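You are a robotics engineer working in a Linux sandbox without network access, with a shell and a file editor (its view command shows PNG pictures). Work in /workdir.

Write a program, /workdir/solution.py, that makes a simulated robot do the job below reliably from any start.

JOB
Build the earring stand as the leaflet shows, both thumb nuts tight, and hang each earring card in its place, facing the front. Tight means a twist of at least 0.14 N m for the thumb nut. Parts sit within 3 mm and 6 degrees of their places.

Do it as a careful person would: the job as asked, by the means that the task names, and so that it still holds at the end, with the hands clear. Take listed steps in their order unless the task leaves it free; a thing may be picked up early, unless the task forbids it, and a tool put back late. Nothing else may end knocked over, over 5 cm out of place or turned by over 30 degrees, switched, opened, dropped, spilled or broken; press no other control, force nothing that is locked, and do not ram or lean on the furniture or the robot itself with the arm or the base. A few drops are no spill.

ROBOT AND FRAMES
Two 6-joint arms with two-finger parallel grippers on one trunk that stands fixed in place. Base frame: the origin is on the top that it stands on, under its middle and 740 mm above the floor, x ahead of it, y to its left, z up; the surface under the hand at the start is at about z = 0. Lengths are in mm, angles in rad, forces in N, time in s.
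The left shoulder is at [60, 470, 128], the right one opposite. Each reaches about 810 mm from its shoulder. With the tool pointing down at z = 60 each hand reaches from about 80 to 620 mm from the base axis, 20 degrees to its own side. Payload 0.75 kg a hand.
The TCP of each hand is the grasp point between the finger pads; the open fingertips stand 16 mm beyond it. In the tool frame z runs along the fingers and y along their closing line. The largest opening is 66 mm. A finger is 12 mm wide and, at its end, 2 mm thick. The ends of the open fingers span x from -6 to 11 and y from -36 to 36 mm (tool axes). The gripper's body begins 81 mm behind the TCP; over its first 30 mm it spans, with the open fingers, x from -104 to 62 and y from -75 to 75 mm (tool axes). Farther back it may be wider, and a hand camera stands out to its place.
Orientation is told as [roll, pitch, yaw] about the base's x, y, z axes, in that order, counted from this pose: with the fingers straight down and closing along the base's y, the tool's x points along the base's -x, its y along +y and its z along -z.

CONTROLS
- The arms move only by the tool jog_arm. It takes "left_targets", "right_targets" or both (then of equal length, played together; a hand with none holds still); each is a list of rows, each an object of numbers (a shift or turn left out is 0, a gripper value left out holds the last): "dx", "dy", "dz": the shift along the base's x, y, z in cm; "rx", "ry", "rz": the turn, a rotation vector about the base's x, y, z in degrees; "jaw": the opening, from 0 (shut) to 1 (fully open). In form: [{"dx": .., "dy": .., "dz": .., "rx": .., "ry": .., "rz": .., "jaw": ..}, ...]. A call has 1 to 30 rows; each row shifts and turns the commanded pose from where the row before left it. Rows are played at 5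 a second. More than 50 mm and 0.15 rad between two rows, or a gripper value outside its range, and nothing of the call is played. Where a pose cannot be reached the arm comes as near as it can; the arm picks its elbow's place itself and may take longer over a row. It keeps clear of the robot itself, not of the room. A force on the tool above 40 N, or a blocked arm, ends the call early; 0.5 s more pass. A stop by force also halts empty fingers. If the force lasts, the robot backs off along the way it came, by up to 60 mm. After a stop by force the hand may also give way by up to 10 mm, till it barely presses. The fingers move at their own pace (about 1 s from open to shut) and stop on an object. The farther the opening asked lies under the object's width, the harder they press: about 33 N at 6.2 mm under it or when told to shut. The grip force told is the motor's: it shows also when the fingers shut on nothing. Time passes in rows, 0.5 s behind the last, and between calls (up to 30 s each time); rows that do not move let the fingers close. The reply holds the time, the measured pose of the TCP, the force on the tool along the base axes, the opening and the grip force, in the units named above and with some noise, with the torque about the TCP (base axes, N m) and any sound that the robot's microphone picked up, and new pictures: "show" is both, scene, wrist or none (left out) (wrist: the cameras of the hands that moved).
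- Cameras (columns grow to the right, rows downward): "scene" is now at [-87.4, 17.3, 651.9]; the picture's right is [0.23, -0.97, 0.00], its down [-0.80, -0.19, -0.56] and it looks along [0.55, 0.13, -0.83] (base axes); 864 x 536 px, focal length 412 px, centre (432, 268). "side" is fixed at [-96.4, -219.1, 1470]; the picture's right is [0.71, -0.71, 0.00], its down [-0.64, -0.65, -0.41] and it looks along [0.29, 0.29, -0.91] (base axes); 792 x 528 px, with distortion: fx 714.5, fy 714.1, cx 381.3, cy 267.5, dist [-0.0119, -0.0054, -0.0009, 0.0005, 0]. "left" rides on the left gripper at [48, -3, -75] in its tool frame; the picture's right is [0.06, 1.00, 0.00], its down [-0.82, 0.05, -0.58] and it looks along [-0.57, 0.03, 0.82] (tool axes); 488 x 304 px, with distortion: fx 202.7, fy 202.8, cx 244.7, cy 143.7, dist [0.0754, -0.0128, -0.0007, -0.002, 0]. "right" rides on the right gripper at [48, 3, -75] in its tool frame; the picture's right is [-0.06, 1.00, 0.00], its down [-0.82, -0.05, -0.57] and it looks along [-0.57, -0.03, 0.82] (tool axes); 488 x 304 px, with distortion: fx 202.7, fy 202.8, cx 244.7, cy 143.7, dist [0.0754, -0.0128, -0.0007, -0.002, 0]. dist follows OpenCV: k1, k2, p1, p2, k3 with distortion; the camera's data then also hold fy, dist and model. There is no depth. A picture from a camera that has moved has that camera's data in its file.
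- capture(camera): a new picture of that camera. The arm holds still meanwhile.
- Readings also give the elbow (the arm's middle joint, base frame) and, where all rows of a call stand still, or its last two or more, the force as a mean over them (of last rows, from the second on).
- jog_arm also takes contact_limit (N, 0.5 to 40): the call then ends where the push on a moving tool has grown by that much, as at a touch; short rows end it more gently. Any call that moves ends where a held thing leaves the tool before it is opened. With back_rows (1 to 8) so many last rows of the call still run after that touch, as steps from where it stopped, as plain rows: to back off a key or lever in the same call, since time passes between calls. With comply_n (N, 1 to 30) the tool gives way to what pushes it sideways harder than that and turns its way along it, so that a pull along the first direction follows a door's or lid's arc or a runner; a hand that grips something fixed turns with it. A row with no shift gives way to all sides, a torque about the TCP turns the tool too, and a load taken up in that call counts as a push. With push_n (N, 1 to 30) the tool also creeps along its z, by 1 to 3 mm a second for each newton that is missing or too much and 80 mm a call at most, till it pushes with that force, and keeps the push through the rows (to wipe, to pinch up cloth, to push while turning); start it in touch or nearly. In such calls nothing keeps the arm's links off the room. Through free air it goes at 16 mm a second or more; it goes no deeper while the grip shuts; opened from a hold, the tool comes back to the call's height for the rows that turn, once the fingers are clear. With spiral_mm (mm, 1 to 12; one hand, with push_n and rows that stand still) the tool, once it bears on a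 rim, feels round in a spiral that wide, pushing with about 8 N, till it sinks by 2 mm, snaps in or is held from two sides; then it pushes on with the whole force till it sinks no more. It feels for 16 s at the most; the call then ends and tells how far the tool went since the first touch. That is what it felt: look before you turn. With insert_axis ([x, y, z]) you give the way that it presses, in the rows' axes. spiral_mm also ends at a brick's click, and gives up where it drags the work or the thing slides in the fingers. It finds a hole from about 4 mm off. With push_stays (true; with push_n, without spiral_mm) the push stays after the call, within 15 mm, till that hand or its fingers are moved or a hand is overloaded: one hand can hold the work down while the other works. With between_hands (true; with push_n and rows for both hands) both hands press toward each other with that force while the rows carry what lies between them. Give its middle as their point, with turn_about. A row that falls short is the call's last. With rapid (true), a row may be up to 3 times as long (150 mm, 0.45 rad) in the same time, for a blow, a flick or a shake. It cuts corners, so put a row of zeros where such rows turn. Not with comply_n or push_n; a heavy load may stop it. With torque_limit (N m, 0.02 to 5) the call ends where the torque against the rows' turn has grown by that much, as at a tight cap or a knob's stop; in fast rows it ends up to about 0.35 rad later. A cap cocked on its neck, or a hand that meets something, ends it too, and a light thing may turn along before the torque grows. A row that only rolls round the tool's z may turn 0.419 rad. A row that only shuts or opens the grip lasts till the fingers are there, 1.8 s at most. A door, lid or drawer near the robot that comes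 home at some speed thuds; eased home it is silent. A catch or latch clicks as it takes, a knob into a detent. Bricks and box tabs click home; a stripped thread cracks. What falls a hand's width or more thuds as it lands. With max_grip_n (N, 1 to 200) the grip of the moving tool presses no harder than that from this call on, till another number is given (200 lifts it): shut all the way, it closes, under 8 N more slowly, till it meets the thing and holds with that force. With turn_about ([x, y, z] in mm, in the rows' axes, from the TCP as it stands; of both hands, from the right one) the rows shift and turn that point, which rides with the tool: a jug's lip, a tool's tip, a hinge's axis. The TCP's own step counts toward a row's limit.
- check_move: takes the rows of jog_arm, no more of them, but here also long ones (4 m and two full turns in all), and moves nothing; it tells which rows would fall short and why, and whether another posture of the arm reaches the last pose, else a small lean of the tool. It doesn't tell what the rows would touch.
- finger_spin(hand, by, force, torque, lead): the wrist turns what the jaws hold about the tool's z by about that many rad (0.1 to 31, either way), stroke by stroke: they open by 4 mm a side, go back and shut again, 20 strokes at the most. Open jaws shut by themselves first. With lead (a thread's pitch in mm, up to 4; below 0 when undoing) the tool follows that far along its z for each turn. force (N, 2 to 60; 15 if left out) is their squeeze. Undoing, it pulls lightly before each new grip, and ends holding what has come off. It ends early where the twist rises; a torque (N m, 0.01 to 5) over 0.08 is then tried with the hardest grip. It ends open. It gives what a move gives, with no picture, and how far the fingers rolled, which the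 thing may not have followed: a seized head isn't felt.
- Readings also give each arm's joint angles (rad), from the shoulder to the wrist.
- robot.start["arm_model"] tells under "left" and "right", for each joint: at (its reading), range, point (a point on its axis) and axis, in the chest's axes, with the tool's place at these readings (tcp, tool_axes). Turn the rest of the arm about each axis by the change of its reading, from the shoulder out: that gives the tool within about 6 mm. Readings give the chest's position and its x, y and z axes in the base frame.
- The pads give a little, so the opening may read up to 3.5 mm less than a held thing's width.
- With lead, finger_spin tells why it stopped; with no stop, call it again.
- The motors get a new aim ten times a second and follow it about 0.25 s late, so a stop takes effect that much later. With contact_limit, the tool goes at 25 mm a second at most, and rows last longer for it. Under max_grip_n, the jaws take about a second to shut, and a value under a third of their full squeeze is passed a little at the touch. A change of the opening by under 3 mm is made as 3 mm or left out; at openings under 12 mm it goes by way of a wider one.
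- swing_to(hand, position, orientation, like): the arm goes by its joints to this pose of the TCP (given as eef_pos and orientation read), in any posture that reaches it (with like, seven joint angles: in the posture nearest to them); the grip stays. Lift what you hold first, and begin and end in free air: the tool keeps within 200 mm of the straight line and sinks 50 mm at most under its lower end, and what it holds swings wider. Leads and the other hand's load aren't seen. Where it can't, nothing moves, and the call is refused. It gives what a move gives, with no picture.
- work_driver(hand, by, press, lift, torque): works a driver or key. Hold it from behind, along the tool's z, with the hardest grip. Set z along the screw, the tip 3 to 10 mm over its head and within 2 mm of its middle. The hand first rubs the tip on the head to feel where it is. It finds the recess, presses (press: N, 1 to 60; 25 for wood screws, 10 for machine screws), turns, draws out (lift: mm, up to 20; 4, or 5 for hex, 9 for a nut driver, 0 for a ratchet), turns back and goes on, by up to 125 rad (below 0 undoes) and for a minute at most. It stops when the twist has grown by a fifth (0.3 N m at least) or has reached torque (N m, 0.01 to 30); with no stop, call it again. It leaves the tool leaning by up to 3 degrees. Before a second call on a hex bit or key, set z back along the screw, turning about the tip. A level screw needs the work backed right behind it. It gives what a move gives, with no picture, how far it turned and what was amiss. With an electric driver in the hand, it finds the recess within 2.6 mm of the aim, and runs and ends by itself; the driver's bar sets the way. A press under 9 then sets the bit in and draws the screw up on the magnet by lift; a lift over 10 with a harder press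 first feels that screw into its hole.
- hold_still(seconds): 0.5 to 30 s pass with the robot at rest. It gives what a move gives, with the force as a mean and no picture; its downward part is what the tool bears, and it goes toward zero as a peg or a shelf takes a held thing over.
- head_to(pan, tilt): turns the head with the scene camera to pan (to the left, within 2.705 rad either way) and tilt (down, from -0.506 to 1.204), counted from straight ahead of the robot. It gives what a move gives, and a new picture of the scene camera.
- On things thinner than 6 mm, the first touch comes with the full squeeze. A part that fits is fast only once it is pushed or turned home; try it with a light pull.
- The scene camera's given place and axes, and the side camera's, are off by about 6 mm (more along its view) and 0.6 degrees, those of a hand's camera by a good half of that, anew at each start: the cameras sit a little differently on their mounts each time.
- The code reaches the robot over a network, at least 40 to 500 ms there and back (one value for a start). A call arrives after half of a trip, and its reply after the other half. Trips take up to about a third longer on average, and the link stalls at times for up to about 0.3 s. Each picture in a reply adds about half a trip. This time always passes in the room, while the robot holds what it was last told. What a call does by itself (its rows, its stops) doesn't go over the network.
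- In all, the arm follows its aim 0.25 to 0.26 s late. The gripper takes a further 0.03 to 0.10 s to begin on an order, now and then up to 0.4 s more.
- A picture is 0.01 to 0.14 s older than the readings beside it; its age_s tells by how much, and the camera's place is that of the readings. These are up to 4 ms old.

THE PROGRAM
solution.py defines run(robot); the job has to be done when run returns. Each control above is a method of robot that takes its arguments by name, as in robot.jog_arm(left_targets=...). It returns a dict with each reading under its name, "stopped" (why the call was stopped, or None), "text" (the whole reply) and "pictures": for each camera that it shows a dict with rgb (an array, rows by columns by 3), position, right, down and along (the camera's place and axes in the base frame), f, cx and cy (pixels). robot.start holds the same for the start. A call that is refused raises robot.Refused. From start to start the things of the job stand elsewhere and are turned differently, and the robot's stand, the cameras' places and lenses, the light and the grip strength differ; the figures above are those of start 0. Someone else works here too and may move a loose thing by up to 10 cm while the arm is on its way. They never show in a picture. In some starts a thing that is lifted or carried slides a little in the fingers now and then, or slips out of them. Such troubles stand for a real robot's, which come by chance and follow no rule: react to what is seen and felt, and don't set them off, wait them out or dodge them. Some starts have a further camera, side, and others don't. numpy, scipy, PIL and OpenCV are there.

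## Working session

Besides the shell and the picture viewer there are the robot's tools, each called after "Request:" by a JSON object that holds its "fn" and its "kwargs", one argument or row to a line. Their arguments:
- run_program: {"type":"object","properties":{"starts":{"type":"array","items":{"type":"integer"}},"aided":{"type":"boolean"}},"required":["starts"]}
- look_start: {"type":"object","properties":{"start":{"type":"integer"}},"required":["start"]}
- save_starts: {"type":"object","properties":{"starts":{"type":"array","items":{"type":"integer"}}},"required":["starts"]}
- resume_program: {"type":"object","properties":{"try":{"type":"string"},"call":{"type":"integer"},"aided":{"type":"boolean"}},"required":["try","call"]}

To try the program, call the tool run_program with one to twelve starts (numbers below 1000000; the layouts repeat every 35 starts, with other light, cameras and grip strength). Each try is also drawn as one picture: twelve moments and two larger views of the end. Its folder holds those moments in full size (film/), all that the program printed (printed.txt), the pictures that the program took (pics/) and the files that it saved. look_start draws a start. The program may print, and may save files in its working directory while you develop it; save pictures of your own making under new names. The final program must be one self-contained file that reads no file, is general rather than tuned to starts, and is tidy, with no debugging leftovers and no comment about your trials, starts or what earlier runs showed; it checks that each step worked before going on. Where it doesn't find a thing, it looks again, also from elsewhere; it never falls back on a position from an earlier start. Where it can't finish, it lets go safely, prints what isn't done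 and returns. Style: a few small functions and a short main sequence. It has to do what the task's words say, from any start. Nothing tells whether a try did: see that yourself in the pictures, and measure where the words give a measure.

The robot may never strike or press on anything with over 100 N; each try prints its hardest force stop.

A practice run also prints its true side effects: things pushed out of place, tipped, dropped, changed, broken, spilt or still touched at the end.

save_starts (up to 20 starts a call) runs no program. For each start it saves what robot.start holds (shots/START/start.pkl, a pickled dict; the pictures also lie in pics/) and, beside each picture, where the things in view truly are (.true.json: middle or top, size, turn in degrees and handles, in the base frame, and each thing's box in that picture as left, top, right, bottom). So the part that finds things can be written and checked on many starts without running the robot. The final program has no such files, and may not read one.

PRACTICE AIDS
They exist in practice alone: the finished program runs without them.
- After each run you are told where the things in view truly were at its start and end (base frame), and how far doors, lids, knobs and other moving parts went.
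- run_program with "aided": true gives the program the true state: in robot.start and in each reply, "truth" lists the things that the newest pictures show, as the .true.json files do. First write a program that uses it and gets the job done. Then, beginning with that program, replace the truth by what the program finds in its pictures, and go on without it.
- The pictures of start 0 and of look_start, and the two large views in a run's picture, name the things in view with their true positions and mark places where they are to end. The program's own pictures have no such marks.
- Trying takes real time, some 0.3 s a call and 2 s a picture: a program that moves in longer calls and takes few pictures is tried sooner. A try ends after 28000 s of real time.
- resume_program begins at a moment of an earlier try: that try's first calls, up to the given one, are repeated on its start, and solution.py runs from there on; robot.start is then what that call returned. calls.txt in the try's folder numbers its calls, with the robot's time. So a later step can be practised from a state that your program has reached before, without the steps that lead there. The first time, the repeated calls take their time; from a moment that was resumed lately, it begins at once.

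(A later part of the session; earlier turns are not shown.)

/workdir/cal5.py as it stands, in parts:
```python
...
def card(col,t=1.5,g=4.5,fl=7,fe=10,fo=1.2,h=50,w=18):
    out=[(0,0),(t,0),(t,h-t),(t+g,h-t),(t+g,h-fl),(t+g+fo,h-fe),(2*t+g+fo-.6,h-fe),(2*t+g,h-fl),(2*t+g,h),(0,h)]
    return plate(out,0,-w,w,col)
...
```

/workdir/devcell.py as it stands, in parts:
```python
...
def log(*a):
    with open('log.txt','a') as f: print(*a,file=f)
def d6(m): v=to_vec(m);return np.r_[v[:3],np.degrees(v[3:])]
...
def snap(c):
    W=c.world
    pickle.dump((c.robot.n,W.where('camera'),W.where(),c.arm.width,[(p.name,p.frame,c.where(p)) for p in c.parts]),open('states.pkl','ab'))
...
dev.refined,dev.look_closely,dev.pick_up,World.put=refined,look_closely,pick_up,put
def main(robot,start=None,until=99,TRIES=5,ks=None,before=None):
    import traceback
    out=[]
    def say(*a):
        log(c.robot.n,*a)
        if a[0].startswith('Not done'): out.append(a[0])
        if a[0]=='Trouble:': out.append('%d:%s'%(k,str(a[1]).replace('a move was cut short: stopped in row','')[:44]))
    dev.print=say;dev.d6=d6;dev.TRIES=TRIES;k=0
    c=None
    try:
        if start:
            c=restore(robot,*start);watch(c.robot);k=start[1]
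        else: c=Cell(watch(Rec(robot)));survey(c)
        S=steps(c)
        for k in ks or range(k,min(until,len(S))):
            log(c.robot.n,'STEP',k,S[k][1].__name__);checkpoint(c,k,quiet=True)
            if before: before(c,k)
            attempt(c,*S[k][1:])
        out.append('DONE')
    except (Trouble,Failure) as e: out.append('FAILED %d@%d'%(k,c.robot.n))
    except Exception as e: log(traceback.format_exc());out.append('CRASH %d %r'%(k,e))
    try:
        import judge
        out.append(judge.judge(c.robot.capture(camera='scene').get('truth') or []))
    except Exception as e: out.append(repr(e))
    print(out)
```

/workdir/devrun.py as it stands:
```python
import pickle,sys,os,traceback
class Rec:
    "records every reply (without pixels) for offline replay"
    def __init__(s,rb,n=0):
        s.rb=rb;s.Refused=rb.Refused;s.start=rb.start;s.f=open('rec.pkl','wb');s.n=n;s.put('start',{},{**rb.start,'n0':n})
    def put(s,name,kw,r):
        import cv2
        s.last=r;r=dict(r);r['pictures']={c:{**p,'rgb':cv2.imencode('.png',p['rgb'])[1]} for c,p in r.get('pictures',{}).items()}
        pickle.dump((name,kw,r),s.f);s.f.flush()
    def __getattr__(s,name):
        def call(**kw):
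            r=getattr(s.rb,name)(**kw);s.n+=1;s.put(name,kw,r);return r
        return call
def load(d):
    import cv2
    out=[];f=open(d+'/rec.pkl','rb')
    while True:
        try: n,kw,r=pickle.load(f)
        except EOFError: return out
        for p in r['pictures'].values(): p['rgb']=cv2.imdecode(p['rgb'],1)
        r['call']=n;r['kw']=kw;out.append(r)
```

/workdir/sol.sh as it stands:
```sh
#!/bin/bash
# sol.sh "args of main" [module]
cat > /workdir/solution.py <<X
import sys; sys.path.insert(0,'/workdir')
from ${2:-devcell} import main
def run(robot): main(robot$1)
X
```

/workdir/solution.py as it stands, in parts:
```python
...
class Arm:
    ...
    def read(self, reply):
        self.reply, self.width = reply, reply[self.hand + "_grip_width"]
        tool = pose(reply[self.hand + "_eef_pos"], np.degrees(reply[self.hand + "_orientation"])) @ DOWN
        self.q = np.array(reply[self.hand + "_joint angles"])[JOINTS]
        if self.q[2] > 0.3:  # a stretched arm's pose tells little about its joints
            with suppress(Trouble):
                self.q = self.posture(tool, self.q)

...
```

```bash
cd /workdir && python3 - <<'E'
s=open('devcell.py').read()
s=s.replace("def main(robot,start=None","""_lc=dev.locate_card
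def locate_card(c,card,*a,**k):
    g=card.at;r=_lc(c,card,*a,**k);log(c.robot.n,'  card',card.name,card.frame,r,d6(inv(g)@card.at).round(1));snap(c);return r
dev.locate_card=locate_card
def main(robot,start=None""")
open('devcell.py','w').write(s)
E
./sol.sh "" && cat solution.py && python3 -c "import devcell"; cat exp40.py
```

```text
import sys; sys.path.insert(0,'/workdir')
from devcell import main
def run(robot): main(robot)
import os
from devcell import *
import devcell
def nut_exp(c):
    S=steps(c)
    for k in (0,1): attempt(c,*S[k][1:])
    nut,x=S[2][2:];take_nut(c,nut);start_nut(c,nut,x);run_nut_down(c,nut,x);arm=c.arm
    mid=np.mean(stroke_ends(c,x))+22;out=[]
    def centre(off,z,side):
        at=lambda:c.world.where('stand')@pose((x,STUD_Y,TOP+FOOT),(0,0,mid))@hand_at((-off,side,z))
        arm.grip(32);c.go(at());c.track('stand');c.settle(at(),1.3);arm.send(arm.relax());return arm.goal[5]
    for name,rate,off,z in (('r3',3,0,4),('r8',8,0,4),('r22',22,0,4),('low',8,0,1.5),('high',8,0,8),('off+',8,2.5,4),('off-',8,-2.5,4),('r8',8,0,4)):
        res=''
        for lim in np.arange(.12,.31,.02):
            st=centre(off,z,0);arm.grip(0);hit=not arm.send(arm.roll(st-np.radians(44),rate),torque_limit=float(lim));res+='+' if hit else '-'
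            log(c.robot.n,'TEST',name,round(lim,2),hit,arm.width,round(arm.twist(),2))
            if res.endswith('--'): break
        out.append(name+':'+res)
    print(out)
    for tq in (.14,.18):
        centre(0,4,0);r=c.robot.finger_spin(hand='left',by=.6,force=60,torque=tq);arm.read(r);arm.restart();print(r['text'][:330].replace('\n','|'))
def card_exp(c):
    fetch_tray(c);arm=c.arm;out={}
    cards=[p for p in c.parts if p.name in CARDS]
    def tops(): return np.array([t['centre'] for t in c.robot.capture(camera='left').get('truth') or [] if t['name']=='earring card'])
    for card in (cards[7],cards[1]):
      for way in 'ABC':
        for roll,yaw in ((0,0),(3,0),(-3,0),(0,3),(0,-3)):
            grip=card_grip(c,card,card_seat(1,1))
            c.travel(raised(c.where(card)@grip,22),jaw=26);c.track('tray')
            c.locate(card,moved(spread((3,.3,.4),(4,.3,.3)),pose((0,-3,-44))),.4)
            target=upright(c.where(card))@pose(rpy=(roll,0,yaw))@grip
            c.settle(raised(target,10),1.5);c.settle(target,1.2);arm.grip(0,4 if way=='B' else 200);w=arm.width
            here=c.world.where();tips=here@inv(TIP)
            if way=='C': c.go(*[raised(tips@pose(rpy=(0,0,a))@TIP,h) for h,a in ((2,3),(4,-3),(6,3),(8,-3),(9,0))],speed=2,pressing=True)
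            else: c.go(raised(here,9),speed=3,pressing=True)
            dz=c.world.where()[2,3]-here[2,3];T=tops();z=np.sort(T[:,2])[::-1] if len(T)>1 else [0,0]
            log(c.robot.n,'TEST',way,roll,yaw,w,round(dz,1),z,arm.reply['left_force'])
            out.setdefault(way,[]).append(int(z[1]-31))
            c.go(raised(here,-1),speed=4,pressing=True);arm.grip(26);c.go(raised(c.world.where(),15))
    print(out)
def main(robot):
    import traceback
    dev.print=lambda *a:log(*a);dev.d6=d6;dev.TRIES=3
    try:
        c=Cell(watch(Rec(robot)));survey(c);s=os.getcwd().split('start')[-1]
        if s=='41': nut_exp(c)
        elif s!='53': card_exp(c)
    except Exception as e: log(traceback.format_exc());print('CRASH',repr(e))
```

Request:
{"fn": "run_program", "kwargs": {
  "starts": [81,82,83,84,85,86,87,88,89,90,91,92],
  "aided": true
}}

```text
start 81: the program ran to its end; ended at 1235 s after 616 calls; force stops 0; side effects: none; picture: runs/048_start81/film.png
truly, at the start (base frame, mm): earring stand base middle [339.0, 188.0, 18.0], turned 168.0 degrees; stepped side middle [341.0, 505.0, 84.0], turned -85.0 degrees; stepped side middle [345.0, 466.0, 84.0], turned -85.0 degrees; card rail middle [347.0, 351.0, 32.0], turned 5.0 degrees; card rail middle [345.0, 377.0, 32.0], turned 5.0 degrees; card rail middle [342.0, 403.0, 32.0], turned 5.0 degrees; stall sign middle [340.0, 429.0, 45.0], turned 5.0 degrees; earring card middle [420.0, -22.0, 31.0], turned -92.0 degrees; earring card middle [366.0, 36.0, 31.0], turned -92.0 degrees; earring card middle [474.0, -79.0, 31.0], turned -92.0 degrees; earring card middle [363.0, -76.0, 31.0], turned -92.0 degrees; earring card middle [422.0, 34.0, 31.0], turned -92.0 degrees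; earring card middle [476.0, -23.0, 31.0], turned -92.0 degrees; earring card middle [419.0, -78.0, 31.0], turned -92.0 degrees; earring card middle [364.0, -20.0, 31.0], turned -92.0 degrees; earring card middle [478.0, 32.0, 31.0], turned -92.0 degrees
truly, at the end (base frame, mm): earring stand base middle [335.0, 189.0, 18.0], turned 169.0 degrees; stepped side middle [418.0, 170.0, 84.0], turned 169.0 degrees; stepped side middle [252.0, 203.0, 84.0], turned 169.0 degrees; card rail middle [340.0, 212.0, 74.0], turned -11.0 degrees; card rail middle [333.0, 175.0, 102.0], turned -11.0 degrees; card rail middle [325.0, 138.0, 130.0], turned -11.0 degrees; stall sign middle [320.0, 112.0, 171.0], turned -11.0 degrees; earring card middle [392.0, 202.0, 61.0], turned 169.0 degrees; earring card middle [377.0, 128.0, 117.0], turned 169.0 degrees; earring card middle [289.0, 223.0, 61.0], turned 169.0 degrees; earring card middle [383.0, 165.0, 89.0], turned 169.0 degrees; earring card middle [333.0, 175.0, 89.0], turned 169.0 degrees; earring card middle [282.0, 185.0, 89.0], turned 169.0 degrees; earring card middle [275.0, 148.0, 117.0], turned 169.0 degrees; earring card middle [326.0, 138.0, 117.0], turned 169.0 degrees; earring card middle [340.0, 212.0, 61.0], turned 169.0 degrees
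['DONE', 'side 0.9/0 rail 0.7/0 sign 0.4/0 card 1.7/1']

start 82: the program ran to its end; ended at 1482 s after 704 calls; force stops 0; side effects: none; picture: runs/048_start82/film.png
truly, at the start (base frame, mm): earring stand base middle [381.0, 253.0, 18.0], turned -81.0 degrees; stepped side middle [308.0, 568.0, 84.0], turned -93.0 degrees; stepped side middle [306.0, 528.0, 84.0], turned -93.0 degrees; card rail middle [293.0, 415.0, 32.0], turned -3.0 degrees; card rail middle [294.0, 441.0, 32.0], turned -3.0 degrees; card rail middle [295.0, 467.0, 32.0], turned -3.0 degrees; stall sign middle [296.0, 493.0, 45.0], turned -3.0 degrees; earring card middle [417.0, 13.0, 31.0], turned -95.0 degrees; earring card middle [366.0, 73.0, 31.0], turned -95.0 degrees; earring card middle [469.0, -47.0, 31.0], turned -95.0 degrees; earring card middle [357.0, -38.0, 31.0], turned -95.0 degrees; earring card middle [422.0, 69.0, 31.0], turned -95.0 degrees; earring card middle [473.0, 8.0, 31.0], turned -95.0 degrees; earring card middle [413.0, -43.0, 31.0], turned -95.0 degrees; earring card middle [361.0, 17.0, 31.0], turned -95.0 degrees; earring card middle [478.0, 64.0, 31.0], turned -95.0 degrees
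truly, at the end (base frame, mm): earring stand base middle [376.0, 257.0, 18.0], turned -83.0 degrees; stepped side middle [369.0, 341.0, 84.0], turned -83.0 degrees; stepped side middle [389.0, 172.0, 84.0], turned -83.0 degrees; card rail middle [353.0, 254.0, 74.0], turned -83.0 degrees; card rail middle [390.0, 258.0, 102.0], turned -83.0 degrees; card rail middle [428.0, 263.0, 130.0], turned -83.0 degrees; stall sign middle [454.0, 266.0, 171.0], turned -83.0 degrees; earring card middle [346.0, 305.0, 61.0], turned -83.0 degrees; earring card middle [422.0, 314.0, 117.0], turned -83.0 degrees; earring card middle [359.0, 203.0, 61.0], turned -83.0 degrees; earring card middle [384.0, 310.0, 89.0], turned -83.0 degrees; earring card middle [390.0, 258.0, 89.0], turned -83.0 degrees; earring card middle [396.0, 206.0, 89.0], turned -83.0 degrees; earring card middle [434.0, 210.0, 117.0], turned -83.0 degrees; earring card middle [428.0, 261.0, 117.0], turned -83.0 degrees; earring card middle [353.0, 254.0, 61.0], turned -83.0 degrees
['DONE', 'side 1.5/0 rail 0.8/0 sign 0.8/0 card 2.4/2']

start 83: the program ran to its end; ended at 1377 s after 679 calls; force stops 0; side effects: none; picture: runs/048_start83/film.png
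truly, at the start (base frame, mm): earring stand base middle [190.0, 166.0, 18.0], turned 101.0 degrees; stepped side middle [380.0, 512.0, 84.0], turned -81.0 degrees; stepped side middle [386.0, 472.0, 84.0], turned -81.0 degrees; card rail middle [395.0, 358.0, 32.0], turned 9.0 degrees; card rail middle [391.0, 384.0, 32.0], turned 9.0 degrees; card rail middle [387.0, 410.0, 32.0], turned 9.0 degrees; stall sign middle [383.0, 435.0, 45.0], turned 9.0 degrees; earring card middle [414.0, 57.0, 31.0], turned -101.0 degrees; earring card middle [370.0, 123.0, 31.0], turned -101.0 degrees; earring card middle [458.0, -9.0, 31.0], turned -101.0 degrees; earring card middle [348.0, 13.0, 31.0], turned -101.0 degrees; earring card middle [425.0, 112.0, 31.0], turned -101.0 degrees; earring card middle [469.0, 46.0, 31.0], turned -101.0 degrees; earring card middle [403.0, 2.0, 31.0], turned -101.0 degrees; earring card middle [359.0, 68.0, 31.0], turned -101.0 degrees; earring card middle [480.0, 101.0, 31.0], turned -101.0 degrees
truly, at the end (base frame, mm): earring stand base middle [184.0, 177.0, 18.0], turned 105.0 degrees; stepped side middle [204.0, 94.0, 84.0], turned 104.0 degrees; stepped side middle [160.0, 258.0, 84.0], turned 105.0 degrees; card rail middle [207.0, 183.0, 74.0], turned -75.0 degrees; card rail middle [170.0, 173.0, 102.0], turned -75.0 degrees; card rail middle [134.0, 163.0, 130.0], turned -75.0 degrees; stall sign middle [108.0, 157.0, 171.0], turned -75.0 degrees; earring card middle [221.0, 132.0, 61.0], turned 105.0 degrees; earring card middle [148.0, 113.0, 117.0], turned 105.0 degrees; earring card middle [194.0, 234.0, 61.0], turned 105.0 degrees; earring card middle [184.0, 123.0, 89.0], turned 105.0 degrees; earring card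 middle [171.0, 173.0, 89.0], turned 105.0 degrees; earring card middle [158.0, 222.0, 89.0], turned 105.0 degrees; earring card middle [121.0, 214.0, 117.0], turned 105.0 degrees; earring card middle [134.0, 165.0, 117.0], turned 105.0 degrees; earring card middle [207.0, 182.0, 61.0], turned 105.0 degrees
['DONE', 'side 0.6/0 rail 0.6/0 sign 0.7/0 card 1.8/1']

start 84: the program ran to its end; ended at 1400 s after 689 calls; force stops 0; side effects: none; picture: runs/048_start84/film.png
truly, at the start (base frame, mm): earring stand base middle [269.0, 210.0, 18.0], turned -177.0 degrees; stepped side middle [413.0, 518.0, 84.0], turned -93.0 degrees; stepped side middle [411.0, 478.0, 84.0], turned -93.0 degrees; card rail middle [397.0, 364.0, 32.0], turned -3.0 degrees; card rail middle [399.0, 390.0, 32.0], turned -3.0 degrees; card rail middle [400.0, 416.0, 32.0], turned -3.0 degrees; stall sign middle [401.0, 442.0, 45.0], turned -3.0 degrees; earring card middle [421.0, -20.0, 31.0], turned -95.0 degrees; earring card middle [370.0, 40.0, 31.0], turned -95.0 degrees; earring card middle [472.0, -81.0, 31.0], turned -95.0 degrees; earring card middle [360.0, -71.0, 31.0], turned -95.0 degrees; earring card middle [425.0, 36.0, 31.0], turned -95.0 degrees; earring card middle [476.0, -25.0, 31.0], turned -95.0 degrees; earring card middle [416.0, -76.0, 31.0], turned -95.0 degrees; earring card middle [365.0, -15.0, 31.0], turned -95.0 degrees; earring card middle [481.0, 31.0, 31.0], turned -95.0 degrees
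truly, at the end (base frame, mm): earring stand base middle [261.0, 209.0, 18.0], turned -175.0 degrees; stepped side middle [346.0, 215.0, 84.0], turned -175.0 degrees; stepped side middle [177.0, 200.0, 84.0], turned -175.0 degrees; card rail middle [259.0, 233.0, 74.0], turned 5.0 degrees; card rail middle [263.0, 196.0, 102.0], turned 5.0 degrees; card rail middle [266.0, 158.0, 130.0], turned 5.0 degrees; stall sign middle [268.0, 132.0, 171.0], turned 5.0 degrees; earring card middle [311.0, 239.0, 61.0], turned -175.0 degrees; earring card middle [318.0, 163.0, 117.0], turned -175.0 degrees; earring card middle [207.0, 229.0, 61.0], turned -175.0 degrees; earring card middle [315.0, 201.0, 89.0], turned -175.0 degrees; earring card middle [263.0, 196.0, 89.0], turned -175.0 degrees; earring card middle [211.0, 191.0, 89.0], turned -175.0 degrees; earring card middle [214.0, 154.0, 117.0], turned -175.0 degrees; earring card middle [266.0, 158.0, 117.0], turned -175.0 degrees; earring card middle [260.0, 234.0, 61.0], turned -175.0 degrees
['DONE', 'side 0.6/0 rail 1.2/0 sign 0.7/0 card 1.4/1']

start 85: the program ran to its end; ended at 1482 s after 626 calls; force stops 0; side effects: none; picture: runs/048_start85/film.png
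truly, at the start (base frame, mm): earring stand base middle [292.0, 204.0, 18.0], turned -95.0 degrees; stepped side middle [302.0, 511.0, 84.0], turned -92.0 degrees; stepped side middle [301.0, 471.0, 84.0], turned -92.0 degrees; card rail middle [290.0, 357.0, 32.0], turned -2.0 degrees; card rail middle [291.0, 383.0, 32.0], turned -2.0 degrees; card rail middle [292.0, 409.0, 32.0], turned -2.0 degrees; stall sign middle [292.0, 435.0, 45.0], turned -2.0 degrees; earring card middle [381.0, -37.0, 31.0], turned -97.0 degrees; earring card middle [333.0, 26.0, 31.0], turned -97.0 degrees; earring card middle [430.0, -100.0, 31.0], turned -97.0 degrees; earring card middle [319.0, -85.0, 31.0], turned -97.0 degrees; earring card middle [389.0, 19.0, 31.0], turned -97.0 degrees; earring card middle [437.0, -44.0, 31.0], turned -97.0 degrees; earring card middle [374.0, -92.0, 31.0], turned -97.0 degrees; earring card middle [326.0, -30.0, 31.0], turned -97.0 degrees; earring card middle [444.0, 11.0, 31.0], turned -97.0 degrees
truly, at the end (base frame, mm): earring stand base middle [291.0, 201.0, 18.0], turned -92.0 degrees; stepped side middle [296.0, 286.0, 84.0], turned -92.0 degrees; stepped side middle [289.0, 116.0, 84.0], turned -92.0 degrees; card rail middle [266.0, 202.0, 74.0], turned -92.0 degrees; card rail middle [305.0, 201.0, 102.0], turned -92.0 degrees; card rail middle [343.0, 199.0, 130.0], turned -92.0 degrees; stall sign middle [369.0, 198.0, 171.0], turned -92.0 degrees; earring card middle [268.0, 254.0, 61.0], turned -92.0 degrees; earring card middle [344.0, 253.0, 117.0], turned -92.0 degrees; earring card middle [264.0, 150.0, 61.0], turned -92.0 degrees; earring card middle [306.0, 255.0, 89.0], turned -92.0 degrees; earring card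 middle [304.0, 202.0, 89.0], turned -92.0 degrees; earring card middle [302.0, 149.0, 89.0], turned -92.0 degrees; earring card middle [340.0, 147.0, 117.0], turned -92.0 degrees; earring card middle [342.0, 199.0, 117.0], turned -92.0 degrees; earring card middle [266.0, 202.0, 61.0], turned -92.0 degrees
['DONE', 'side 1.0/0 rail 1.0/0 sign 0.3/0 card 2.5/1']

start 86: the program ran to its end; ended at 1205 s after 626 calls; force stops 0; side effects: none; picture: runs/048_start86/film.png
truly, at the start (base frame, mm): earring stand base middle [389.0, 194.0, 18.0], turned 17.0 degrees; stepped side middle [363.0, 514.0, 84.0], turned -92.0 degrees; stepped side middle [362.0, 474.0, 84.0], turned -92.0 degrees; card rail middle [351.0, 360.0, 32.0], turned -2.0 degrees; card rail middle [351.0, 386.0, 32.0], turned -2.0 degrees; card rail middle [352.0, 412.0, 32.0], turned -2.0 degrees; stall sign middle [353.0, 438.0, 45.0], turned -2.0 degrees; earring card middle [416.0, -39.0, 31.0], turned -96.0 degrees; earring card middle [366.0, 23.0, 31.0], turned -96.0 degrees; earring card middle [465.0, -101.0, 31.0], turned -96.0 degrees; earring card middle [354.0, -88.0, 31.0], turned -96.0 degrees; earring card middle [422.0, 17.0, 31.0], turned -96.0 degrees; earring card middle [472.0, -45.0, 31.0], turned -96.0 degrees; earring card middle [410.0, -95.0, 31.0], turned -96.0 degrees; earring card middle [360.0, -33.0, 31.0], turned -96.0 degrees; earring card middle [478.0, 11.0, 31.0], turned -96.0 degrees
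truly, at the end (base frame, mm): earring stand base middle [391.0, 193.0, 18.0], turned 17.0 degrees; stepped side middle [310.0, 170.0, 84.0], turned 17.0 degrees; stepped side middle [472.0, 220.0, 84.0], turned 17.0 degrees; card rail middle [398.0, 170.0, 74.0], turned -163.0 degrees; card rail middle [387.0, 206.0, 102.0], turned 17.0 degrees; card rail middle [376.0, 242.0, 130.0], turned 17.0 degrees; stall sign middle [369.0, 267.0, 171.0], turned 17.0 degrees; earring card middle [349.0, 154.0, 61.0], turned 17.0 degrees; earring card middle [326.0, 227.0, 117.0], turned 17.0 degrees; earring card middle [448.0, 185.0, 61.0], turned 17.0 degrees; earring card middle [339.0, 191.0, 89.0], turned 17.0 degrees; earring card middle [386.0, 206.0, 89.0], turned 17.0 degrees; earring card middle [437.0, 221.0, 89.0], turned 17.0 degrees; earring card middle [426.0, 257.0, 117.0], turned 17.0 degrees; earring card middle [376.0, 242.0, 117.0], turned 17.0 degrees; earring card middle [398.0, 170.0, 61.0], turned 17.0 degrees
['DONE', 'side 0.9/0 rail 0.8/0 sign 1.0/0 card 1.7/1']

start 87: the program ran to its end; ended at 1213 s after 660 calls; force stops 0; side effects: none; picture: runs/048_start87/film.png
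truly, at the start (base frame, mm): earring stand base middle [354.0, 229.0, 18.0], turned -91.0 degrees; stepped side middle [285.0, 542.0, 84.0], turned -95.0 degrees; stepped side middle [281.0, 502.0, 84.0], turned -95.0 degrees; card rail middle [263.0, 389.0, 32.0], turned -5.0 degrees; card rail middle [266.0, 415.0, 32.0], turned -5.0 degrees; card rail middle [268.0, 441.0, 32.0], turned -5.0 degrees; stall sign middle [270.0, 467.0, 45.0], turned -5.0 degrees; earring card middle [381.0, 5.0, 31.0], turned -91.0 degrees; earring card middle [326.0, 63.0, 31.0], turned -91.0 degrees; earring card middle [436.0, -52.0, 31.0], turned -91.0 degrees; earring card middle [324.0, -49.0, 31.0], turned -91.0 degrees; earring card middle [382.0, 61.0, 31.0], turned -91.0 degrees; earring card middle [437.0, 4.0, 31.0], turned -91.0 degrees; earring card middle [380.0, -51.0, 31.0], turned -91.0 degrees; earring card middle [325.0, 7.0, 31.0], turned -91.0 degrees; earring card middle [438.0, 60.0, 31.0], turned -91.0 degrees
truly, at the end (base frame, mm): earring stand base middle [353.0, 230.0, 18.0], turned -91.0 degrees; stepped side middle [358.0, 316.0, 84.0], turned -91.0 degrees; stepped side middle [353.0, 145.0, 84.0], turned -91.0 degrees; card rail middle [329.0, 231.0, 74.0], turned -92.0 degrees; card rail middle [367.0, 230.0, 102.0], turned -92.0 degrees; card rail middle [405.0, 229.0, 130.0], turned -92.0 degrees; stall sign middle [431.0, 229.0, 171.0], turned -92.0 degrees; earring card middle [330.0, 284.0, 61.0], turned -92.0 degrees; earring card middle [406.0, 281.0, 117.0], turned -92.0 degrees; earring card middle [327.0, 178.0, 61.0], turned -92.0 degrees; earring card middle [368.0, 284.0, 89.0], turned -92.0 degrees; earring card middle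 [367.0, 231.0, 89.0], turned -92.0 degrees; earring card middle [365.0, 179.0, 89.0], turned -92.0 degrees; earring card middle [403.0, 178.0, 117.0], turned -92.0 degrees; earring card middle [405.0, 229.0, 117.0], turned -92.0 degrees; earring card middle [329.0, 231.0, 61.0], turned -92.0 degrees
['DONE', 'side 1.8/0 rail 0.6/0 sign 0.4/0 card 2.3/1']

start 88: the program ran to its end; ended at 1246 s after 679 calls; force stops 0; side effects: none; picture: runs/048_start88/film.png
truly, at the start (base frame, mm): earring stand base middle [423.0, 195.0, 18.0], turned -90.0 degrees; stepped side middle [354.0, 512.0, 84.0], turned -96.0 degrees; stepped side middle [350.0, 473.0, 84.0], turned -96.0 degrees; card rail middle [330.0, 360.0, 32.0], turned -6.0 degrees; card rail middle [332.0, 386.0, 32.0], turned -6.0 degrees; card rail middle [335.0, 412.0, 32.0], turned -6.0 degrees; stall sign middle [338.0, 438.0, 45.0], turned -6.0 degrees; earring card middle [438.0, -47.0, 31.0], turned -90.0 degrees; earring card middle [382.0, 9.0, 31.0], turned -90.0 degrees; earring card middle [495.0, -102.0, 31.0], turned -90.0 degrees; earring card middle [383.0, -103.0, 31.0], turned -90.0 degrees; earring card middle [438.0, 9.0, 31.0], turned -90.0 degrees; earring card middle [494.0, -46.0, 31.0], turned -90.0 degrees; earring card middle [439.0, -103.0, 31.0], turned -90.0 degrees; earring card middle [382.0, -47.0, 31.0], turned -90.0 degrees; earring card middle [494.0, 10.0, 31.0], turned -90.0 degrees
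truly, at the end (base frame, mm): earring stand base middle [421.0, 196.0, 18.0], turned -90.0 degrees; stepped side middle [423.0, 280.0, 84.0], turned -90.0 degrees; stepped side middle [422.0, 111.0, 84.0], turned -90.0 degrees; card rail middle [397.0, 196.0, 74.0], turned -90.0 degrees; card rail middle [435.0, 196.0, 102.0], turned -90.0 degrees; card rail middle [473.0, 196.0, 130.0], turned -90.0 degrees; stall sign middle [499.0, 196.0, 171.0], turned -90.0 degrees; earring card middle [397.0, 246.0, 61.0], turned -90.0 degrees; earring card middle [473.0, 247.0, 117.0], turned -90.0 degrees; earring card middle [396.0, 144.0, 61.0], turned -90.0 degrees; earring card middle [435.0, 248.0, 89.0], turned -90.0 degrees; earring card middle [434.0, 195.0, 89.0], turned -90.0 degrees; earring card middle [434.0, 145.0, 89.0], turned -90.0 degrees; earring card middle [472.0, 143.0, 117.0], turned -90.0 degrees; earring card middle [473.0, 197.0, 117.0], turned -90.0 degrees; earring card middle [396.0, 196.0, 61.0], turned -90.0 degrees
['DONE', 'side 1.0/0 rail 0.0/0 sign 0.0/0 card 2.1/4']

start 89: the program ran to its end; ended at 1146 s after 585 calls; force stops 0; side effects: none; picture: runs/048_start89/film.png
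truly, at the start (base frame, mm): earring stand base middle [367.0, 173.0, 18.0], turned -180.0 degrees; stepped side middle [424.0, 464.0, 84.0], turned -94.0 degrees; stepped side middle [421.0, 424.0, 84.0], turned -94.0 degrees; card rail middle [405.0, 311.0, 32.0], turned -4.0 degrees; card rail middle [407.0, 336.0, 32.0], turned -4.0 degrees; card rail middle [409.0, 362.0, 32.0], turned -4.0 degrees; stall sign middle [411.0, 388.0, 45.0], turned -4.0 degrees; earring card middle [419.0, -29.0, 31.0], turned -101.0 degrees; earring card middle [375.0, 37.0, 31.0], turned -101.0 degrees; earring card middle [463.0, -94.0, 31.0], turned -101.0 degrees; earring card middle [353.0, -73.0, 31.0], turned -101.0 degrees; earring card middle [430.0, 26.0, 31.0], turned -101.0 degrees; earring card middle [474.0, -39.0, 31.0], turned -101.0 degrees; earring card middle [408.0, -84.0, 31.0], turned -101.0 degrees; earring card middle [364.0, -18.0, 31.0], turned -101.0 degrees; earring card middle [485.0, 15.0, 31.0], turned -101.0 degrees
truly, at the end (base frame, mm): earring stand base middle [364.0, 173.0, 18.0], turned -179.0 degrees; stepped side middle [449.0, 173.0, 84.0], turned -179.0 degrees; stepped side middle [278.0, 169.0, 84.0], turned -179.0 degrees; card rail middle [363.0, 197.0, 74.0], turned 1.0 degrees; card rail middle [364.0, 159.0, 102.0], turned 1.0 degrees; card rail middle [365.0, 121.0, 130.0], turned 1.0 degrees; stall sign middle [366.0, 95.0, 171.0], turned 1.0 degrees; earring card middle [416.0, 198.0, 61.0], turned -179.0 degrees; earring card middle [418.0, 122.0, 117.0], turned -179.0 degrees; earring card middle [311.0, 196.0, 61.0], turned -179.0 degrees; earring card middle [417.0, 160.0, 89.0], turned -179.0 degrees; earring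 card middle [364.0, 159.0, 89.0], turned -179.0 degrees; earring card middle [312.0, 158.0, 89.0], turned -179.0 degrees; earring card middle [312.0, 120.0, 117.0], turned -179.0 degrees; earring card middle [365.0, 121.0, 117.0], turned -179.0 degrees; earring card middle [364.0, 197.0, 61.0], turned -179.0 degrees
['DONE', 'side 1.2/0 rail 0.6/0 sign 0.6/0 card 1.2/1']

start 90: the program ran to its end; ended at 1765 s after 722 calls; force stops 0; side effects: none; picture: runs/048_start90/film.png
truly, at the start (base frame, mm): earring stand base middle [345.0, 184.0, 18.0], turned -86.0 degrees; stepped side middle [282.0, 501.0, 84.0], turned -78.0 degrees; stepped side middle [291.0, 462.0, 84.0], turned -78.0 degrees; card rail middle [306.0, 348.0, 32.0], turned 12.0 degrees; card rail middle [301.0, 374.0, 32.0], turned 12.0 degrees; card rail middle [295.0, 399.0, 32.0], turned 12.0 degrees; stall sign middle [290.0, 425.0, 45.0], turned 12.0 degrees; earring card middle [415.0, -37.0, 31.0], turned -94.0 degrees; earring card middle [363.0, 23.0, 31.0], turned -94.0 degrees; earring card middle [468.0, -96.0, 31.0], turned -94.0 degrees; earring card middle [356.0, -89.0, 31.0], turned -94.0 degrees; earring card middle [419.0, 19.0, 31.0], turned -94.0 degrees; earring card middle [471.0, -40.0, 31.0], turned -94.0 degrees; earring card middle [412.0, -92.0, 31.0], turned -94.0 degrees; earring card middle [359.0, -33.0, 31.0], turned -94.0 degrees; earring card middle [475.0, 16.0, 31.0], turned -94.0 degrees
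truly, at the end (base frame, mm): earring stand base middle [347.0, 181.0, 18.0], turned -86.0 degrees; stepped side middle [342.0, 266.0, 84.0], turned -85.0 degrees; stepped side middle [356.0, 96.0, 84.0], turned -85.0 degrees; card rail middle [323.0, 180.0, 74.0], turned 94.0 degrees; card rail middle [361.0, 182.0, 102.0], turned -86.0 degrees; card rail middle [398.0, 185.0, 130.0], turned -85.0 degrees; stall sign middle [424.0, 187.0, 171.0], turned -85.0 degrees; earring card middle [178.0, -23.0, 31.0], turned -93.0 degrees; earring card middle [79.0, 148.0, 5.0], turned -73.0 degrees; earring card middle [232.0, -79.0, 31.0], turned -93.0 degrees; earring card middle [120.0, -77.0, 31.0], turned -93.0 degrees; earring card middle [181.0, 33.0, 31.0], turned -93.0 degrees; earring card middle [235.0, -26.0, 31.0], turned -93.0 degrees; earring card middle [175.0, -79.0, 31.0], turned -93.0 degrees; earring card middle [121.0, -20.0, 31.0], turned -93.0 degrees; earring card middle [237.0, 28.0, 31.0], turned -93.0 degrees
['0: 5 (left hand): the held thing left the tool', '3:a nut is not where it was', '9: 11 (left hand): the held thing left the too', '9:the vise is not where it was', '9:the vise is not where it was', '9:the vise is not where it was', '9:the vise is not where it was', '9:the vise is not where it was', 'FAILED 9@721', 'side 1.1/0 rail 0.9/0 sign 1.0/0 card 275.2/0']

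start 91: the program ran to its end; ended at 1332 s after 649 calls; force stops 0; side effects: none; picture: runs/048_start91/film.png
truly, at the start (base frame, mm): earring stand base middle [279.0, 196.0, 18.0], turned -171.0 degrees; stepped side middle [294.0, 501.0, 84.0], turned -86.0 degrees; stepped side middle [296.0, 462.0, 84.0], turned -86.0 degrees; card rail middle [296.0, 347.0, 32.0], turned 4.0 degrees; card rail middle [295.0, 373.0, 32.0], turned 4.0 degrees; card rail middle [293.0, 399.0, 32.0], turned 4.0 degrees; stall sign middle [291.0, 425.0, 45.0], turned 4.0 degrees; earring card middle [413.0, -10.0, 31.0], turned -92.0 degrees; earring card middle [358.0, 47.0, 31.0], turned -92.0 degrees; earring card middle [467.0, -68.0, 31.0], turned -92.0 degrees; earring card middle [355.0, -65.0, 31.0], turned -92.0 degrees; earring card middle [414.0, 46.0, 31.0], turned -92.0 degrees; earring card middle [469.0, -12.0, 31.0], turned -92.0 degrees; earring card middle [411.0, -66.0, 31.0], turned -92.0 degrees; earring card middle [357.0, -9.0, 31.0], turned -92.0 degrees; earring card middle [470.0, 44.0, 31.0], turned -92.0 degrees
truly, at the end (base frame, mm): earring stand base middle [279.0, 197.0, 18.0], turned -171.0 degrees; stepped side middle [363.0, 208.0, 84.0], turned -171.0 degrees; stepped side middle [195.0, 181.0, 84.0], turned -170.0 degrees; card rail middle [275.0, 220.0, 74.0], turned 9.0 degrees; card rail middle [281.0, 183.0, 102.0], turned 9.0 degrees; card rail middle [287.0, 145.0, 130.0], turned 9.0 degrees; stall sign middle [291.0, 119.0, 171.0], turned 9.0 degrees; earring card middle [326.0, 229.0, 61.0], turned -171.0 degrees; earring card middle [339.0, 154.0, 117.0], turned -171.0 degrees; earring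 card middle [224.0, 212.0, 61.0], turned -171.0 degrees; earring card middle [332.0, 191.0, 89.0], turned -171.0 degrees; earring card middle [281.0, 183.0, 89.0], turned -171.0 degrees; earring card middle [229.0, 175.0, 89.0], turned -171.0 degrees; earring card middle [237.0, 137.0, 117.0], turned -171.0 degrees; earring card middle [287.0, 146.0, 117.0], turned -171.0 degrees; earring card middle [274.0, 220.0, 61.0], turned -171.0 degrees
['DONE', 'side 0.8/0 rail 0.7/0 sign 1.0/0 card 1.7/1']

start 92: the program ran to its end; ended at 1806 s after 898 calls; force stops 0; side effects: none; picture: runs/048_start92/film.png
truly, at the start (base frame, mm): earring stand base middle [375.0, 192.0, 18.0], turned -97.0 degrees; stepped side middle [398.0, 501.0, 84.0], turned -89.0 degrees; stepped side middle [399.0, 461.0, 84.0], turned -89.0 degrees; card rail middle [392.0, 347.0, 32.0], turned 1.0 degrees; card rail middle [392.0, 373.0, 32.0], turned 1.0 degrees; card rail middle [391.0, 399.0, 32.0], turned 1.0 degrees; stall sign middle [391.0, 425.0, 45.0], turned 1.0 degrees; earring card middle [408.0, -33.0, 31.0], turned -94.0 degrees; earring card middle [356.0, 27.0, 31.0], turned -94.0 degrees; earring card middle [460.0, -93.0, 31.0], turned -94.0 degrees; earring card middle [348.0, -85.0, 31.0], turned -94.0 degrees; earring card middle [412.0, 23.0, 31.0], turned -94.0 degrees; earring card middle [464.0, -37.0, 31.0], turned -94.0 degrees; earring card middle [404.0, -89.0, 31.0], turned -94.0 degrees; earring card middle [352.0, -29.0, 31.0], turned -94.0 degrees; earring card middle [468.0, 19.0, 31.0], turned -94.0 degrees
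truly, at the end (base frame, mm): earring stand base middle [375.0, 188.0, 18.0], turned -96.0 degrees; stepped side middle [386.0, 273.0, 84.0], turned -96.0 degrees; stepped side middle [367.0, 104.0, 84.0], turned -96.0 degrees; card rail middle [351.0, 191.0, 74.0], turned 84.0 degrees; card rail middle [389.0, 187.0, 102.0], turned -96.0 degrees; card rail middle [427.0, 183.0, 130.0], turned -96.0 degrees; stall sign middle [452.0, 180.0, 171.0], turned -97.0 degrees; earring card middle [356.0, 242.0, 61.0], turned -96.0 degrees; earring card middle [432.0, 235.0, 117.0], turned -96.0 degrees; earring card middle [345.0, 140.0, 61.0], turned -96.0 degrees; earring card middle [394.0, 240.0, 89.0], turned -96.0 degrees; earring card middle [388.0, 186.0, 89.0], turned -96.0 degrees; earring card middle [382.0, 136.0, 89.0], turned -96.0 degrees; earring card middle [421.0, 131.0, 117.0], turned -96.0 degrees; earring card middle [426.0, 182.0, 117.0], turned -96.0 degrees; earring card middle [351.0, 191.0, 61.0], turned -96.0 degrees
['9:the black card does not hang in its place', '9:the black card does not hang in its place', 'DONE', 'side 1.3/0 rail 0.5/0 sign 0.6/0 card 1.7/1']
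```

```bash
cd /workdir && cat src/n_vise.py && cat lg.py ov.py pv.py
```

```text
# ---------------------------------------------------------------- standing a fallen part up again
# The left hand picks it up as it lies. The right hand, held level like a vise, takes it over and rolls it upright.

LEVEL = hand_at((0, 0, 0), 0, -90)
VISE = pose((220, 45, 245), (0, 0, 73)) @ LEVEL
WRIST = Shape((PALM + box(-30, 30, -40, 40, -81, -32, MASK) + box(-60, 60, -75, 75, -260, -90, MASK)).faces)
HOLDS = {  # where a part can be picked up: a point, the axis along which the fingers shut, and the width there
    "rail": [((x, 0, 10), axis, width) for x in range(-75, 76, 15) for axis, width in ((2, 20), (1, 3))],
    "sign": [((x, 0, 23), axis, width) for x in range(-75, 76, 15) for axis, width in ((2, 46), (1, 3))],
    "side": [((0, 44, -7.5), 1, 40), ((0, 77, 132), 1, 21),
             *[((0, y, z), 0, 6) for y, z in ((55, 95), (20, 65), (-20, 35), (35, 15))]],
    **dict.fromkeys(CARDS, [((0, -1.5, -3), 0, 36), ((0, -3.15, -23.4), 2, 50), ((0, 0, -1), 1, 7.9),
                            ((0, -3.15, -44), 1, 1.6)])}
CLAMPS = {  # where the vise can take it
    "rail": [pose((-84, 0, 12)) @ LEVEL, HALF_TURN @ pose((-84, 0, 12)) @ LEVEL],
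    "sign": [pose((-84, 0, 23)) @ LEVEL, HALF_TURN @ pose((-84, 0, 23)) @ LEVEL],
    "side": [pose((0, 72, 45), (0, 0, -90)) @ LEVEL],
    **dict.fromkeys(CARDS, [pose((0, -3.15, z), (0, 0, yaw)) @ pose((-8, 0, 0)) @ LEVEL
                            for z in (-42, -24) for yaw in (0, 180)])}


def holds(cell, part, steepest):
    """The tool's poses, in the part's frame, that hold it with the fingers about downward; and the widths."""
    for point, axis, width in HOLDS[part.name]:
        closing = [pose(rpy=(0, 0, -90)), np.eye(4), pose(rpy=(90, 0, 0))][axis]
        for turn, yaw in product(range(0, 360, 15), (0, 180)):
            hold = pose(point) @ closing @ pose(rpy=(0, turn, 0)) @ hand_at((0, 0, 0), yaw)
            x, y, z = place(TIP @ inv(hold), part.shape.points).T
            at_palm = (z < -70) & (abs(x) < 110)
            at_finger = (z < 0) & (abs(x) < 5 - 0.3 * z) & (abs(abs(y) - width / 2 - 16.5) < 15)
            if tilt(cell.where(part) @ hold @ DOWN) < steepest and not (at_palm | at_finger).any():
                yield hold, width


def picking_mark(cell, part, hold, width, relief):
    tool, lever = cell.where(part) @ hold, place(TIP @ inv(hold), part.shape.points.mean(0))
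    blocked = max(relief.lift(place(tool, hand_points(width + 12))) + 1, 0)
    return cell.awkwardness(tool, width + 12, relief) + 5 * blocked + tilt(tool @ DOWN) / 2 + norm(lever[:2]) / 5


def passing(part, hold, width):
    """How the vise best takes a part that is held so: a mark, the clamp and the vise's roll."""
    left, rolls, ways = KDTree(place(hold, hand_points(width + 12))), range(-170, 171, 5), []
    for k, clamp in enumerate(CLAMPS[part.name]):
        gap = left.query(place(clamp, hand_points(24)[::2]), distance_upper_bound=11)[0].min()
        leans = [tilt(VISE @ pose(rpy=(0, 0, roll)) @ inv(clamp) @ hold @ DOWN) for roll in rolls]
        ways.append((5 * max(11 - gap, 0) + min(leans) / 2 + k / 10, clamp, rolls[np.argmin(leans)]))
    return min(ways, key=lambda way: way[0])


def pick_up(cell, part, hold, width):
    """Takes a stray part with the fingertips down on whatever it lies on; a card's edges are held gently."""
    def at(back):
        return cell.where(part) @ hold @ pose((0, 0, -back))

    cell.travel(at(35), jaw=width + 12)
    cell.track("stray")
    cell.settle(at(14), 1.2)
    cell.go(at(-4), speed=5, pressing=True)
    cell.seize(part, width - 0.7, 2, 8 if part.name in CARDS and width > 20 else 200)
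    part.askew, hanging = True, norm(place(TIP @ part.at, part.shape.points)[:, ::2], axis=1).max()
    cell.go(raised(cell.world.where(), 15), speed=6)
    park_vise(cell)
    cell.go(raised(cell.world.where(), min(hanging, 260 - cell.world.where()[2, 3])), speed=10)


def note_vise(cell):
    vise, right = cell.named("vise")[0], cell.right
    vise.shape, vise.at = fingers(right.width, RUBBER) + WRIST, inv(VISE) @ right.chain(right.q)[0]
    return vise


def bring_vise(cell, roll):
    right, sense = cell.right, np.copysign(1, roll)
    right.grip(24)
    right.swing(VISE @ pose(rpy=(0, 0, 90 * sense)), np.array([1.2, 0, 2.2, 0, -0.6, 1.6 * sense]))
    right.send(right.roll(np.radians(roll), 8))
    return note_vise(cell)


def vise_is_out(cell):
    return cell.right.q[4] < 0


def park_vise(cell):
    right = cell.right
    if vise_is_out(cell):
        right.grip(40)
        right.follow(right.paced([right.posture(right.chain(right.q)[0] @ pose((0, 0, -45)), right.q)], 15))
        right.swing(pose(PARKED) @ DOWN, None)
        note_vise(cell)


def find_vise(cell, roll):
    """Sees where the right hand's fingers truly are when it is held out."""
    cell.travel(pose(MIDAIR) @ DOWN)
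    bring_vise(cell, roll)
    cell.world.put("vise", VISE, 11, 3)
    for azimuths in ((-30, -45, -60), (-160, -145, -130), (-20, -35, -50)):
        point = cell.world.where("vise")[:3, 3]
        views = [looking_at(point, 180, azimuth, up, 20) for azimuth in azimuths for up in (35, 45)]
        cell.travel(cell.easiest(views, 66, [0, 2, 1, 3, 2, 4]), jaw=None if cell.held() else 66)
        cell.track("vise")
    cell.travel(pose(MIDAIR) @ DOWN)
    park_vise(cell)


def pass_to_vise(cell, part):
    """Puts the held part into the vise, which rolls it upright."""
    cell.look()
    cell.locate_held(part, 0.4, 98)
    width, right = cell.arm.width, cell.right
    _, clamp, roll = passing(part, inv(part.at), width)

    def at(out, vise):
        return cell.carrying(part, cell.world.where("vise") @ vise @ pose((0, 0, out)) @ inv(clamp))

    cell.travel(at(70, pose(rpy=(0, 0, roll))))
    cell.look()
    cell.locate_held(part)
    vise = bring_vise(cell, roll)
    cell.settle(at(25, vise.at), 2)
    cell.settle(at(0, vise.at), 1.5)
    right.grip(0)
    if not 0.5 < right.width < 9:
        right.grip(24)
        cell.go(at(70, vise.at))
        raise Trouble(f"the right hand does not get hold of the {part.name}")
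    cell.release(part, width + 12, "stray", np.eye(4))
    cell.world.put("stray", cell.world.where("vise") @ inv(clamp), 3, 4)
    cell.go(cell.world.where() @ pose((0, 0, -40)))
    cell.travel(pose((330, 300, 330)) @ DOWN, jaw=66)
    right.send(right.roll(0, 5))
    cell.world.put("stray", cell.where(note_vise(cell)) @ inv(clamp), 3, 4)
    if look_closely(cell, part, []) < 0.6:
        raise Trouble(f"the {part.name} is not in the right hand")


def lift_stray(cell, part):
    """Picks up a stray part by the hold that has most room, also for the vise."""
    relief = cell.relief([part])
    ways = [(picking_mark(cell, part, hold, width, relief), hold, width) for hold, width in holds(cell, part, 50)]
    ways = [(mark + passing(part, *way)[0], *way) for mark, *way in sorted(ways, key=lambda way: way[0])[:25]]
    mark, hold, width = min(ways, key=lambda way: way[0], default=(1000, None, None))
    if mark > 90:
        raise Trouble(f"the {part.name} lies where it cannot be gripped")
    if cell.right.width > 10:
        find_vise(cell, passing(part, hold, width)[2])
    pick_up(cell, part, hold, width)


def set_down(cell, part, pitches=(0,)):
    """Puts the held part on a free spot of the table, as upright as these pitches of the hand allow."""
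    relief, spots = cell.relief(), np.array(list(product(range(180, 400, 10), range(-20, 400, 10), [0])), float)
    spot = spots[sum(relief.under(spots, margin) > 0 for margin in range(10, 140, 10)).argmin()]
    hand = min((hand_at((0, 0, 0), 0, pitch) for pitch in pitches), key=lambda hand: tilt(hand @ part.at))
    hand = raised(hand, -place(hand @ part.at, part.shape.points)[:, 2].min())
    target = cell.easiest([pose(spot, (0, 0, yaw)) @ hand for yaw in range(0, 360, 20)], 40)
    cell.travel(raised(target, 15))
    cell.settle(raised(target, 8), 1.5)
    cell.go(raised(target, -1.5), speed=4, pressing=True)
    cell.release(part, cell.arm.width + 16, "table", target @ part.at)
    cell.go(raised(cell.world.where(), 30))


def lift_nut(cell, nut):
    """Picks up a tilted nut with the hand leaning so that it can be put down more upright."""
    relief, ways = cell.relief([nut]), []
    for yaw, pitch in product(range(0, 360, 10), range(-45, 46, 15)):
        hold = inv(cell.where(nut)) @ hand_at(place(cell.where(nut), (0, 0, 8.5)) + (0, 0, 1), yaw, pitch)
        if abs(hold[2, 1]) < 0.12:
            ways.append((picking_mark(cell, nut, hold, 22, relief) + 2 * tilt(hold @ DOWN), hold))
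    pick_up(cell, nut, min(ways, key=lambda way: way[0])[1], 21.2)


def bring_upright(cell, part):
    """Sees to it that a part stands upright where it is thought to be, or is held from above."""
    if part.sought_at is not None:
        part.shape = WHOLE_NUT if part.name == "nut" else part.shape
        search(cell, part)
    for _ in range(8):
        if part.frame == "stray" and tilt(cell.where(part)) > 12:
            (lift_nut if part.name == "nut" else lift_stray)(cell, part)
        elif part.frame != "tool" or not part.askew:
            return
        elif part.name == "nut":
            set_down(cell, part, range(-38, 39))
            look_closely(cell, part, [])
        else:
            pass_to_vise(cell, part)
    raise Trouble(f"the {part.name} does not come upright")
"lg.py RUN from to [filter-out regex]: compact log"
import sys,glob,re
d=glob.glob('/workdir/runs/%s_start%s'%tuple((sys.argv[1]+':*').split(':')[:2]))[0];a,b=int(sys.argv[2]),int(sys.argv[3]);skip=sys.argv[4] if len(sys.argv)>4 else 'observe tool|grip'
n=0;tw=[]
for l in open(d+'/log.txt'):
    m=re.match(r'(\d+) ',l)
    if m: n=int(m[1])
    if not a<=n<=b or re.search(skip,l): continue
    m=re.match(r'\d+ send t\d+ j6 \S+ twist (\S+) (\S+) $',l)
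    if m: tw.append(m[1][-3:]+('' if float(m[2])>20 else '/'+m[2]));continue
    if tw: print('   tw',*tw);tw=[]
    l=re.sub(r'(?<=[\[ ])-?0\.(?=[ \]])','0',l);l=re.sub(r'\. ',' ',l);l=re.sub(r'\s+',' ',l).replace('[ ','[').replace(' ]',']').replace('.]',']').replace(', ',' ').replace('observe','ob').replace('locate','lo').replace('rows ','r').replace(' l t',' t')
    print(l[:170])
"ov.py RUN [calls...] : hand pictures with the program's belief drawn over them"
from dev import *
from devrun import load
d=glob.glob('runs/%s_start%s'%tuple((sys.argv[1]+':*').split(':')[:2]))[0];args=[a for a in sys.argv[2:] if '=' not in a];opt=dict(a.split('=') for a in sys.argv[2:] if '=' in a)
S={};f=open(d+'/states.pkl','rb')
while True:
    try: s=pickle.load(f);S[s[0]]=s
    except EOFError: break
L=load(d);n0=L[0].get('n0',0)
SH={'base':BASE,'rack':RACK,'tray':TRAY,'side':SIDE,'rail':RAIL,'sign':SIGN,'nut':NUT,**CARDS}
ims=[];s=int(opt.get('s',2));crop=eval(opt.get('crop','None'))
for n in ([int(a) for a in args] or sorted(S)):
    r=L[n-n0]
    if n in S and 'left' in r['pictures']:
        _,cam,tool_,w,parts=S[n];v=View(r['pictures']['left']);v.pose=cam;B=[(SH[k],inv(cam)@m) for k,fr,m in parts if k in SH]
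        d_=v.draw(B+[(fingers(w),inv(cam)@tool_)])
        im=cv2.resize(np.clip(v.rgb*float(opt.get('g',1.2)),0,255).astype(np.uint8),None,fx=s,fy=s,interpolation=cv2.INTER_CUBIC)
        for (sh,m),(k,fr,_) in zip(B,[p for p in parts if p[0] in SH]):
            if opt.get('raw'): break
            for u in v.pixels(place(m,v.edge_points(sh,m,d_,step=3 if s<4 else 1.5)[0])):
                x,y=np.rint((u+.5)*s-.5).astype(int)
                if 0<=x<im.shape[1]-1 and 0<=y<im.shape[0]-1: im[y:y+1+(s>2),x:x+1+(s>2)]=(255,0,255) if fr=='tool' else (0,255,255)
        im=im[::-1,::-1]
    elif not r['pictures']: continue
    else:
        k=list(r['pictures'])[0];im=r['pictures'][k]['rgb'];im=cv2.resize(im if k=='scene' else im[::-1,::-1],None,fx=s,fy=s,interpolation=cv2.INTER_CUBIC)
    if crop: im=im[crop[1]*s:crop[3]*s,crop[0]*s:crop[2]*s]
    im=im.copy();cv2.putText(im,str(n),(3,20),0,.7,(255,0,0),2);ims.append(im)
save(tile(ims,int(opt.get('c',2))))
"pv.py RUN:START pics... [c= s= crop=] : raw pictures -> v/a.png"
import sys,glob,cv2,numpy as np
d=glob.glob('/workdir/runs/%s_start%s'%tuple((sys.argv[1]+':*').split(':')[:2]))[0];args=[a for a in sys.argv[2:] if '=' not in a];opt=dict(a.split('=') for a in sys.argv[2:] if '=' in a)
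s=float(opt.get('s',1.3));c=int(opt.get('c',3));crop=eval(opt.get('crop','None'));ims=[]
for a in args:
    f=glob.glob(d+'/pics/%03d_*.png'%int(a))[0];im=cv2.imread(f)
    if 'scene' not in f: im=im[::-1,::-1]
    if crop: im=im[crop[1]:crop[3],crop[0]:crop[2]]
    im=cv2.resize(np.clip(im*float(opt.get('g',1.3)),0,255).astype(np.uint8),None,fx=s,fy=s,interpolation=cv2.INTER_CUBIC);cv2.putText(im,a,(3,20),0,.7,(0,0,255),2);ims.append(im)
h=max(i.shape[0] for i in ims);w=max(i.shape[1] for i in ims);ims=[np.pad(i,((0,h-i.shape[0]),(0,w-i.shape[1]),(0,0))) for i in ims];ims+=[0*ims[0]]*(-len(ims)%c)
cv2.imwrite('/workdir/v/a.png',np.vstack([np.hstack(ims[k:k+c]) for k in range(0,len(ims),c)]))
```

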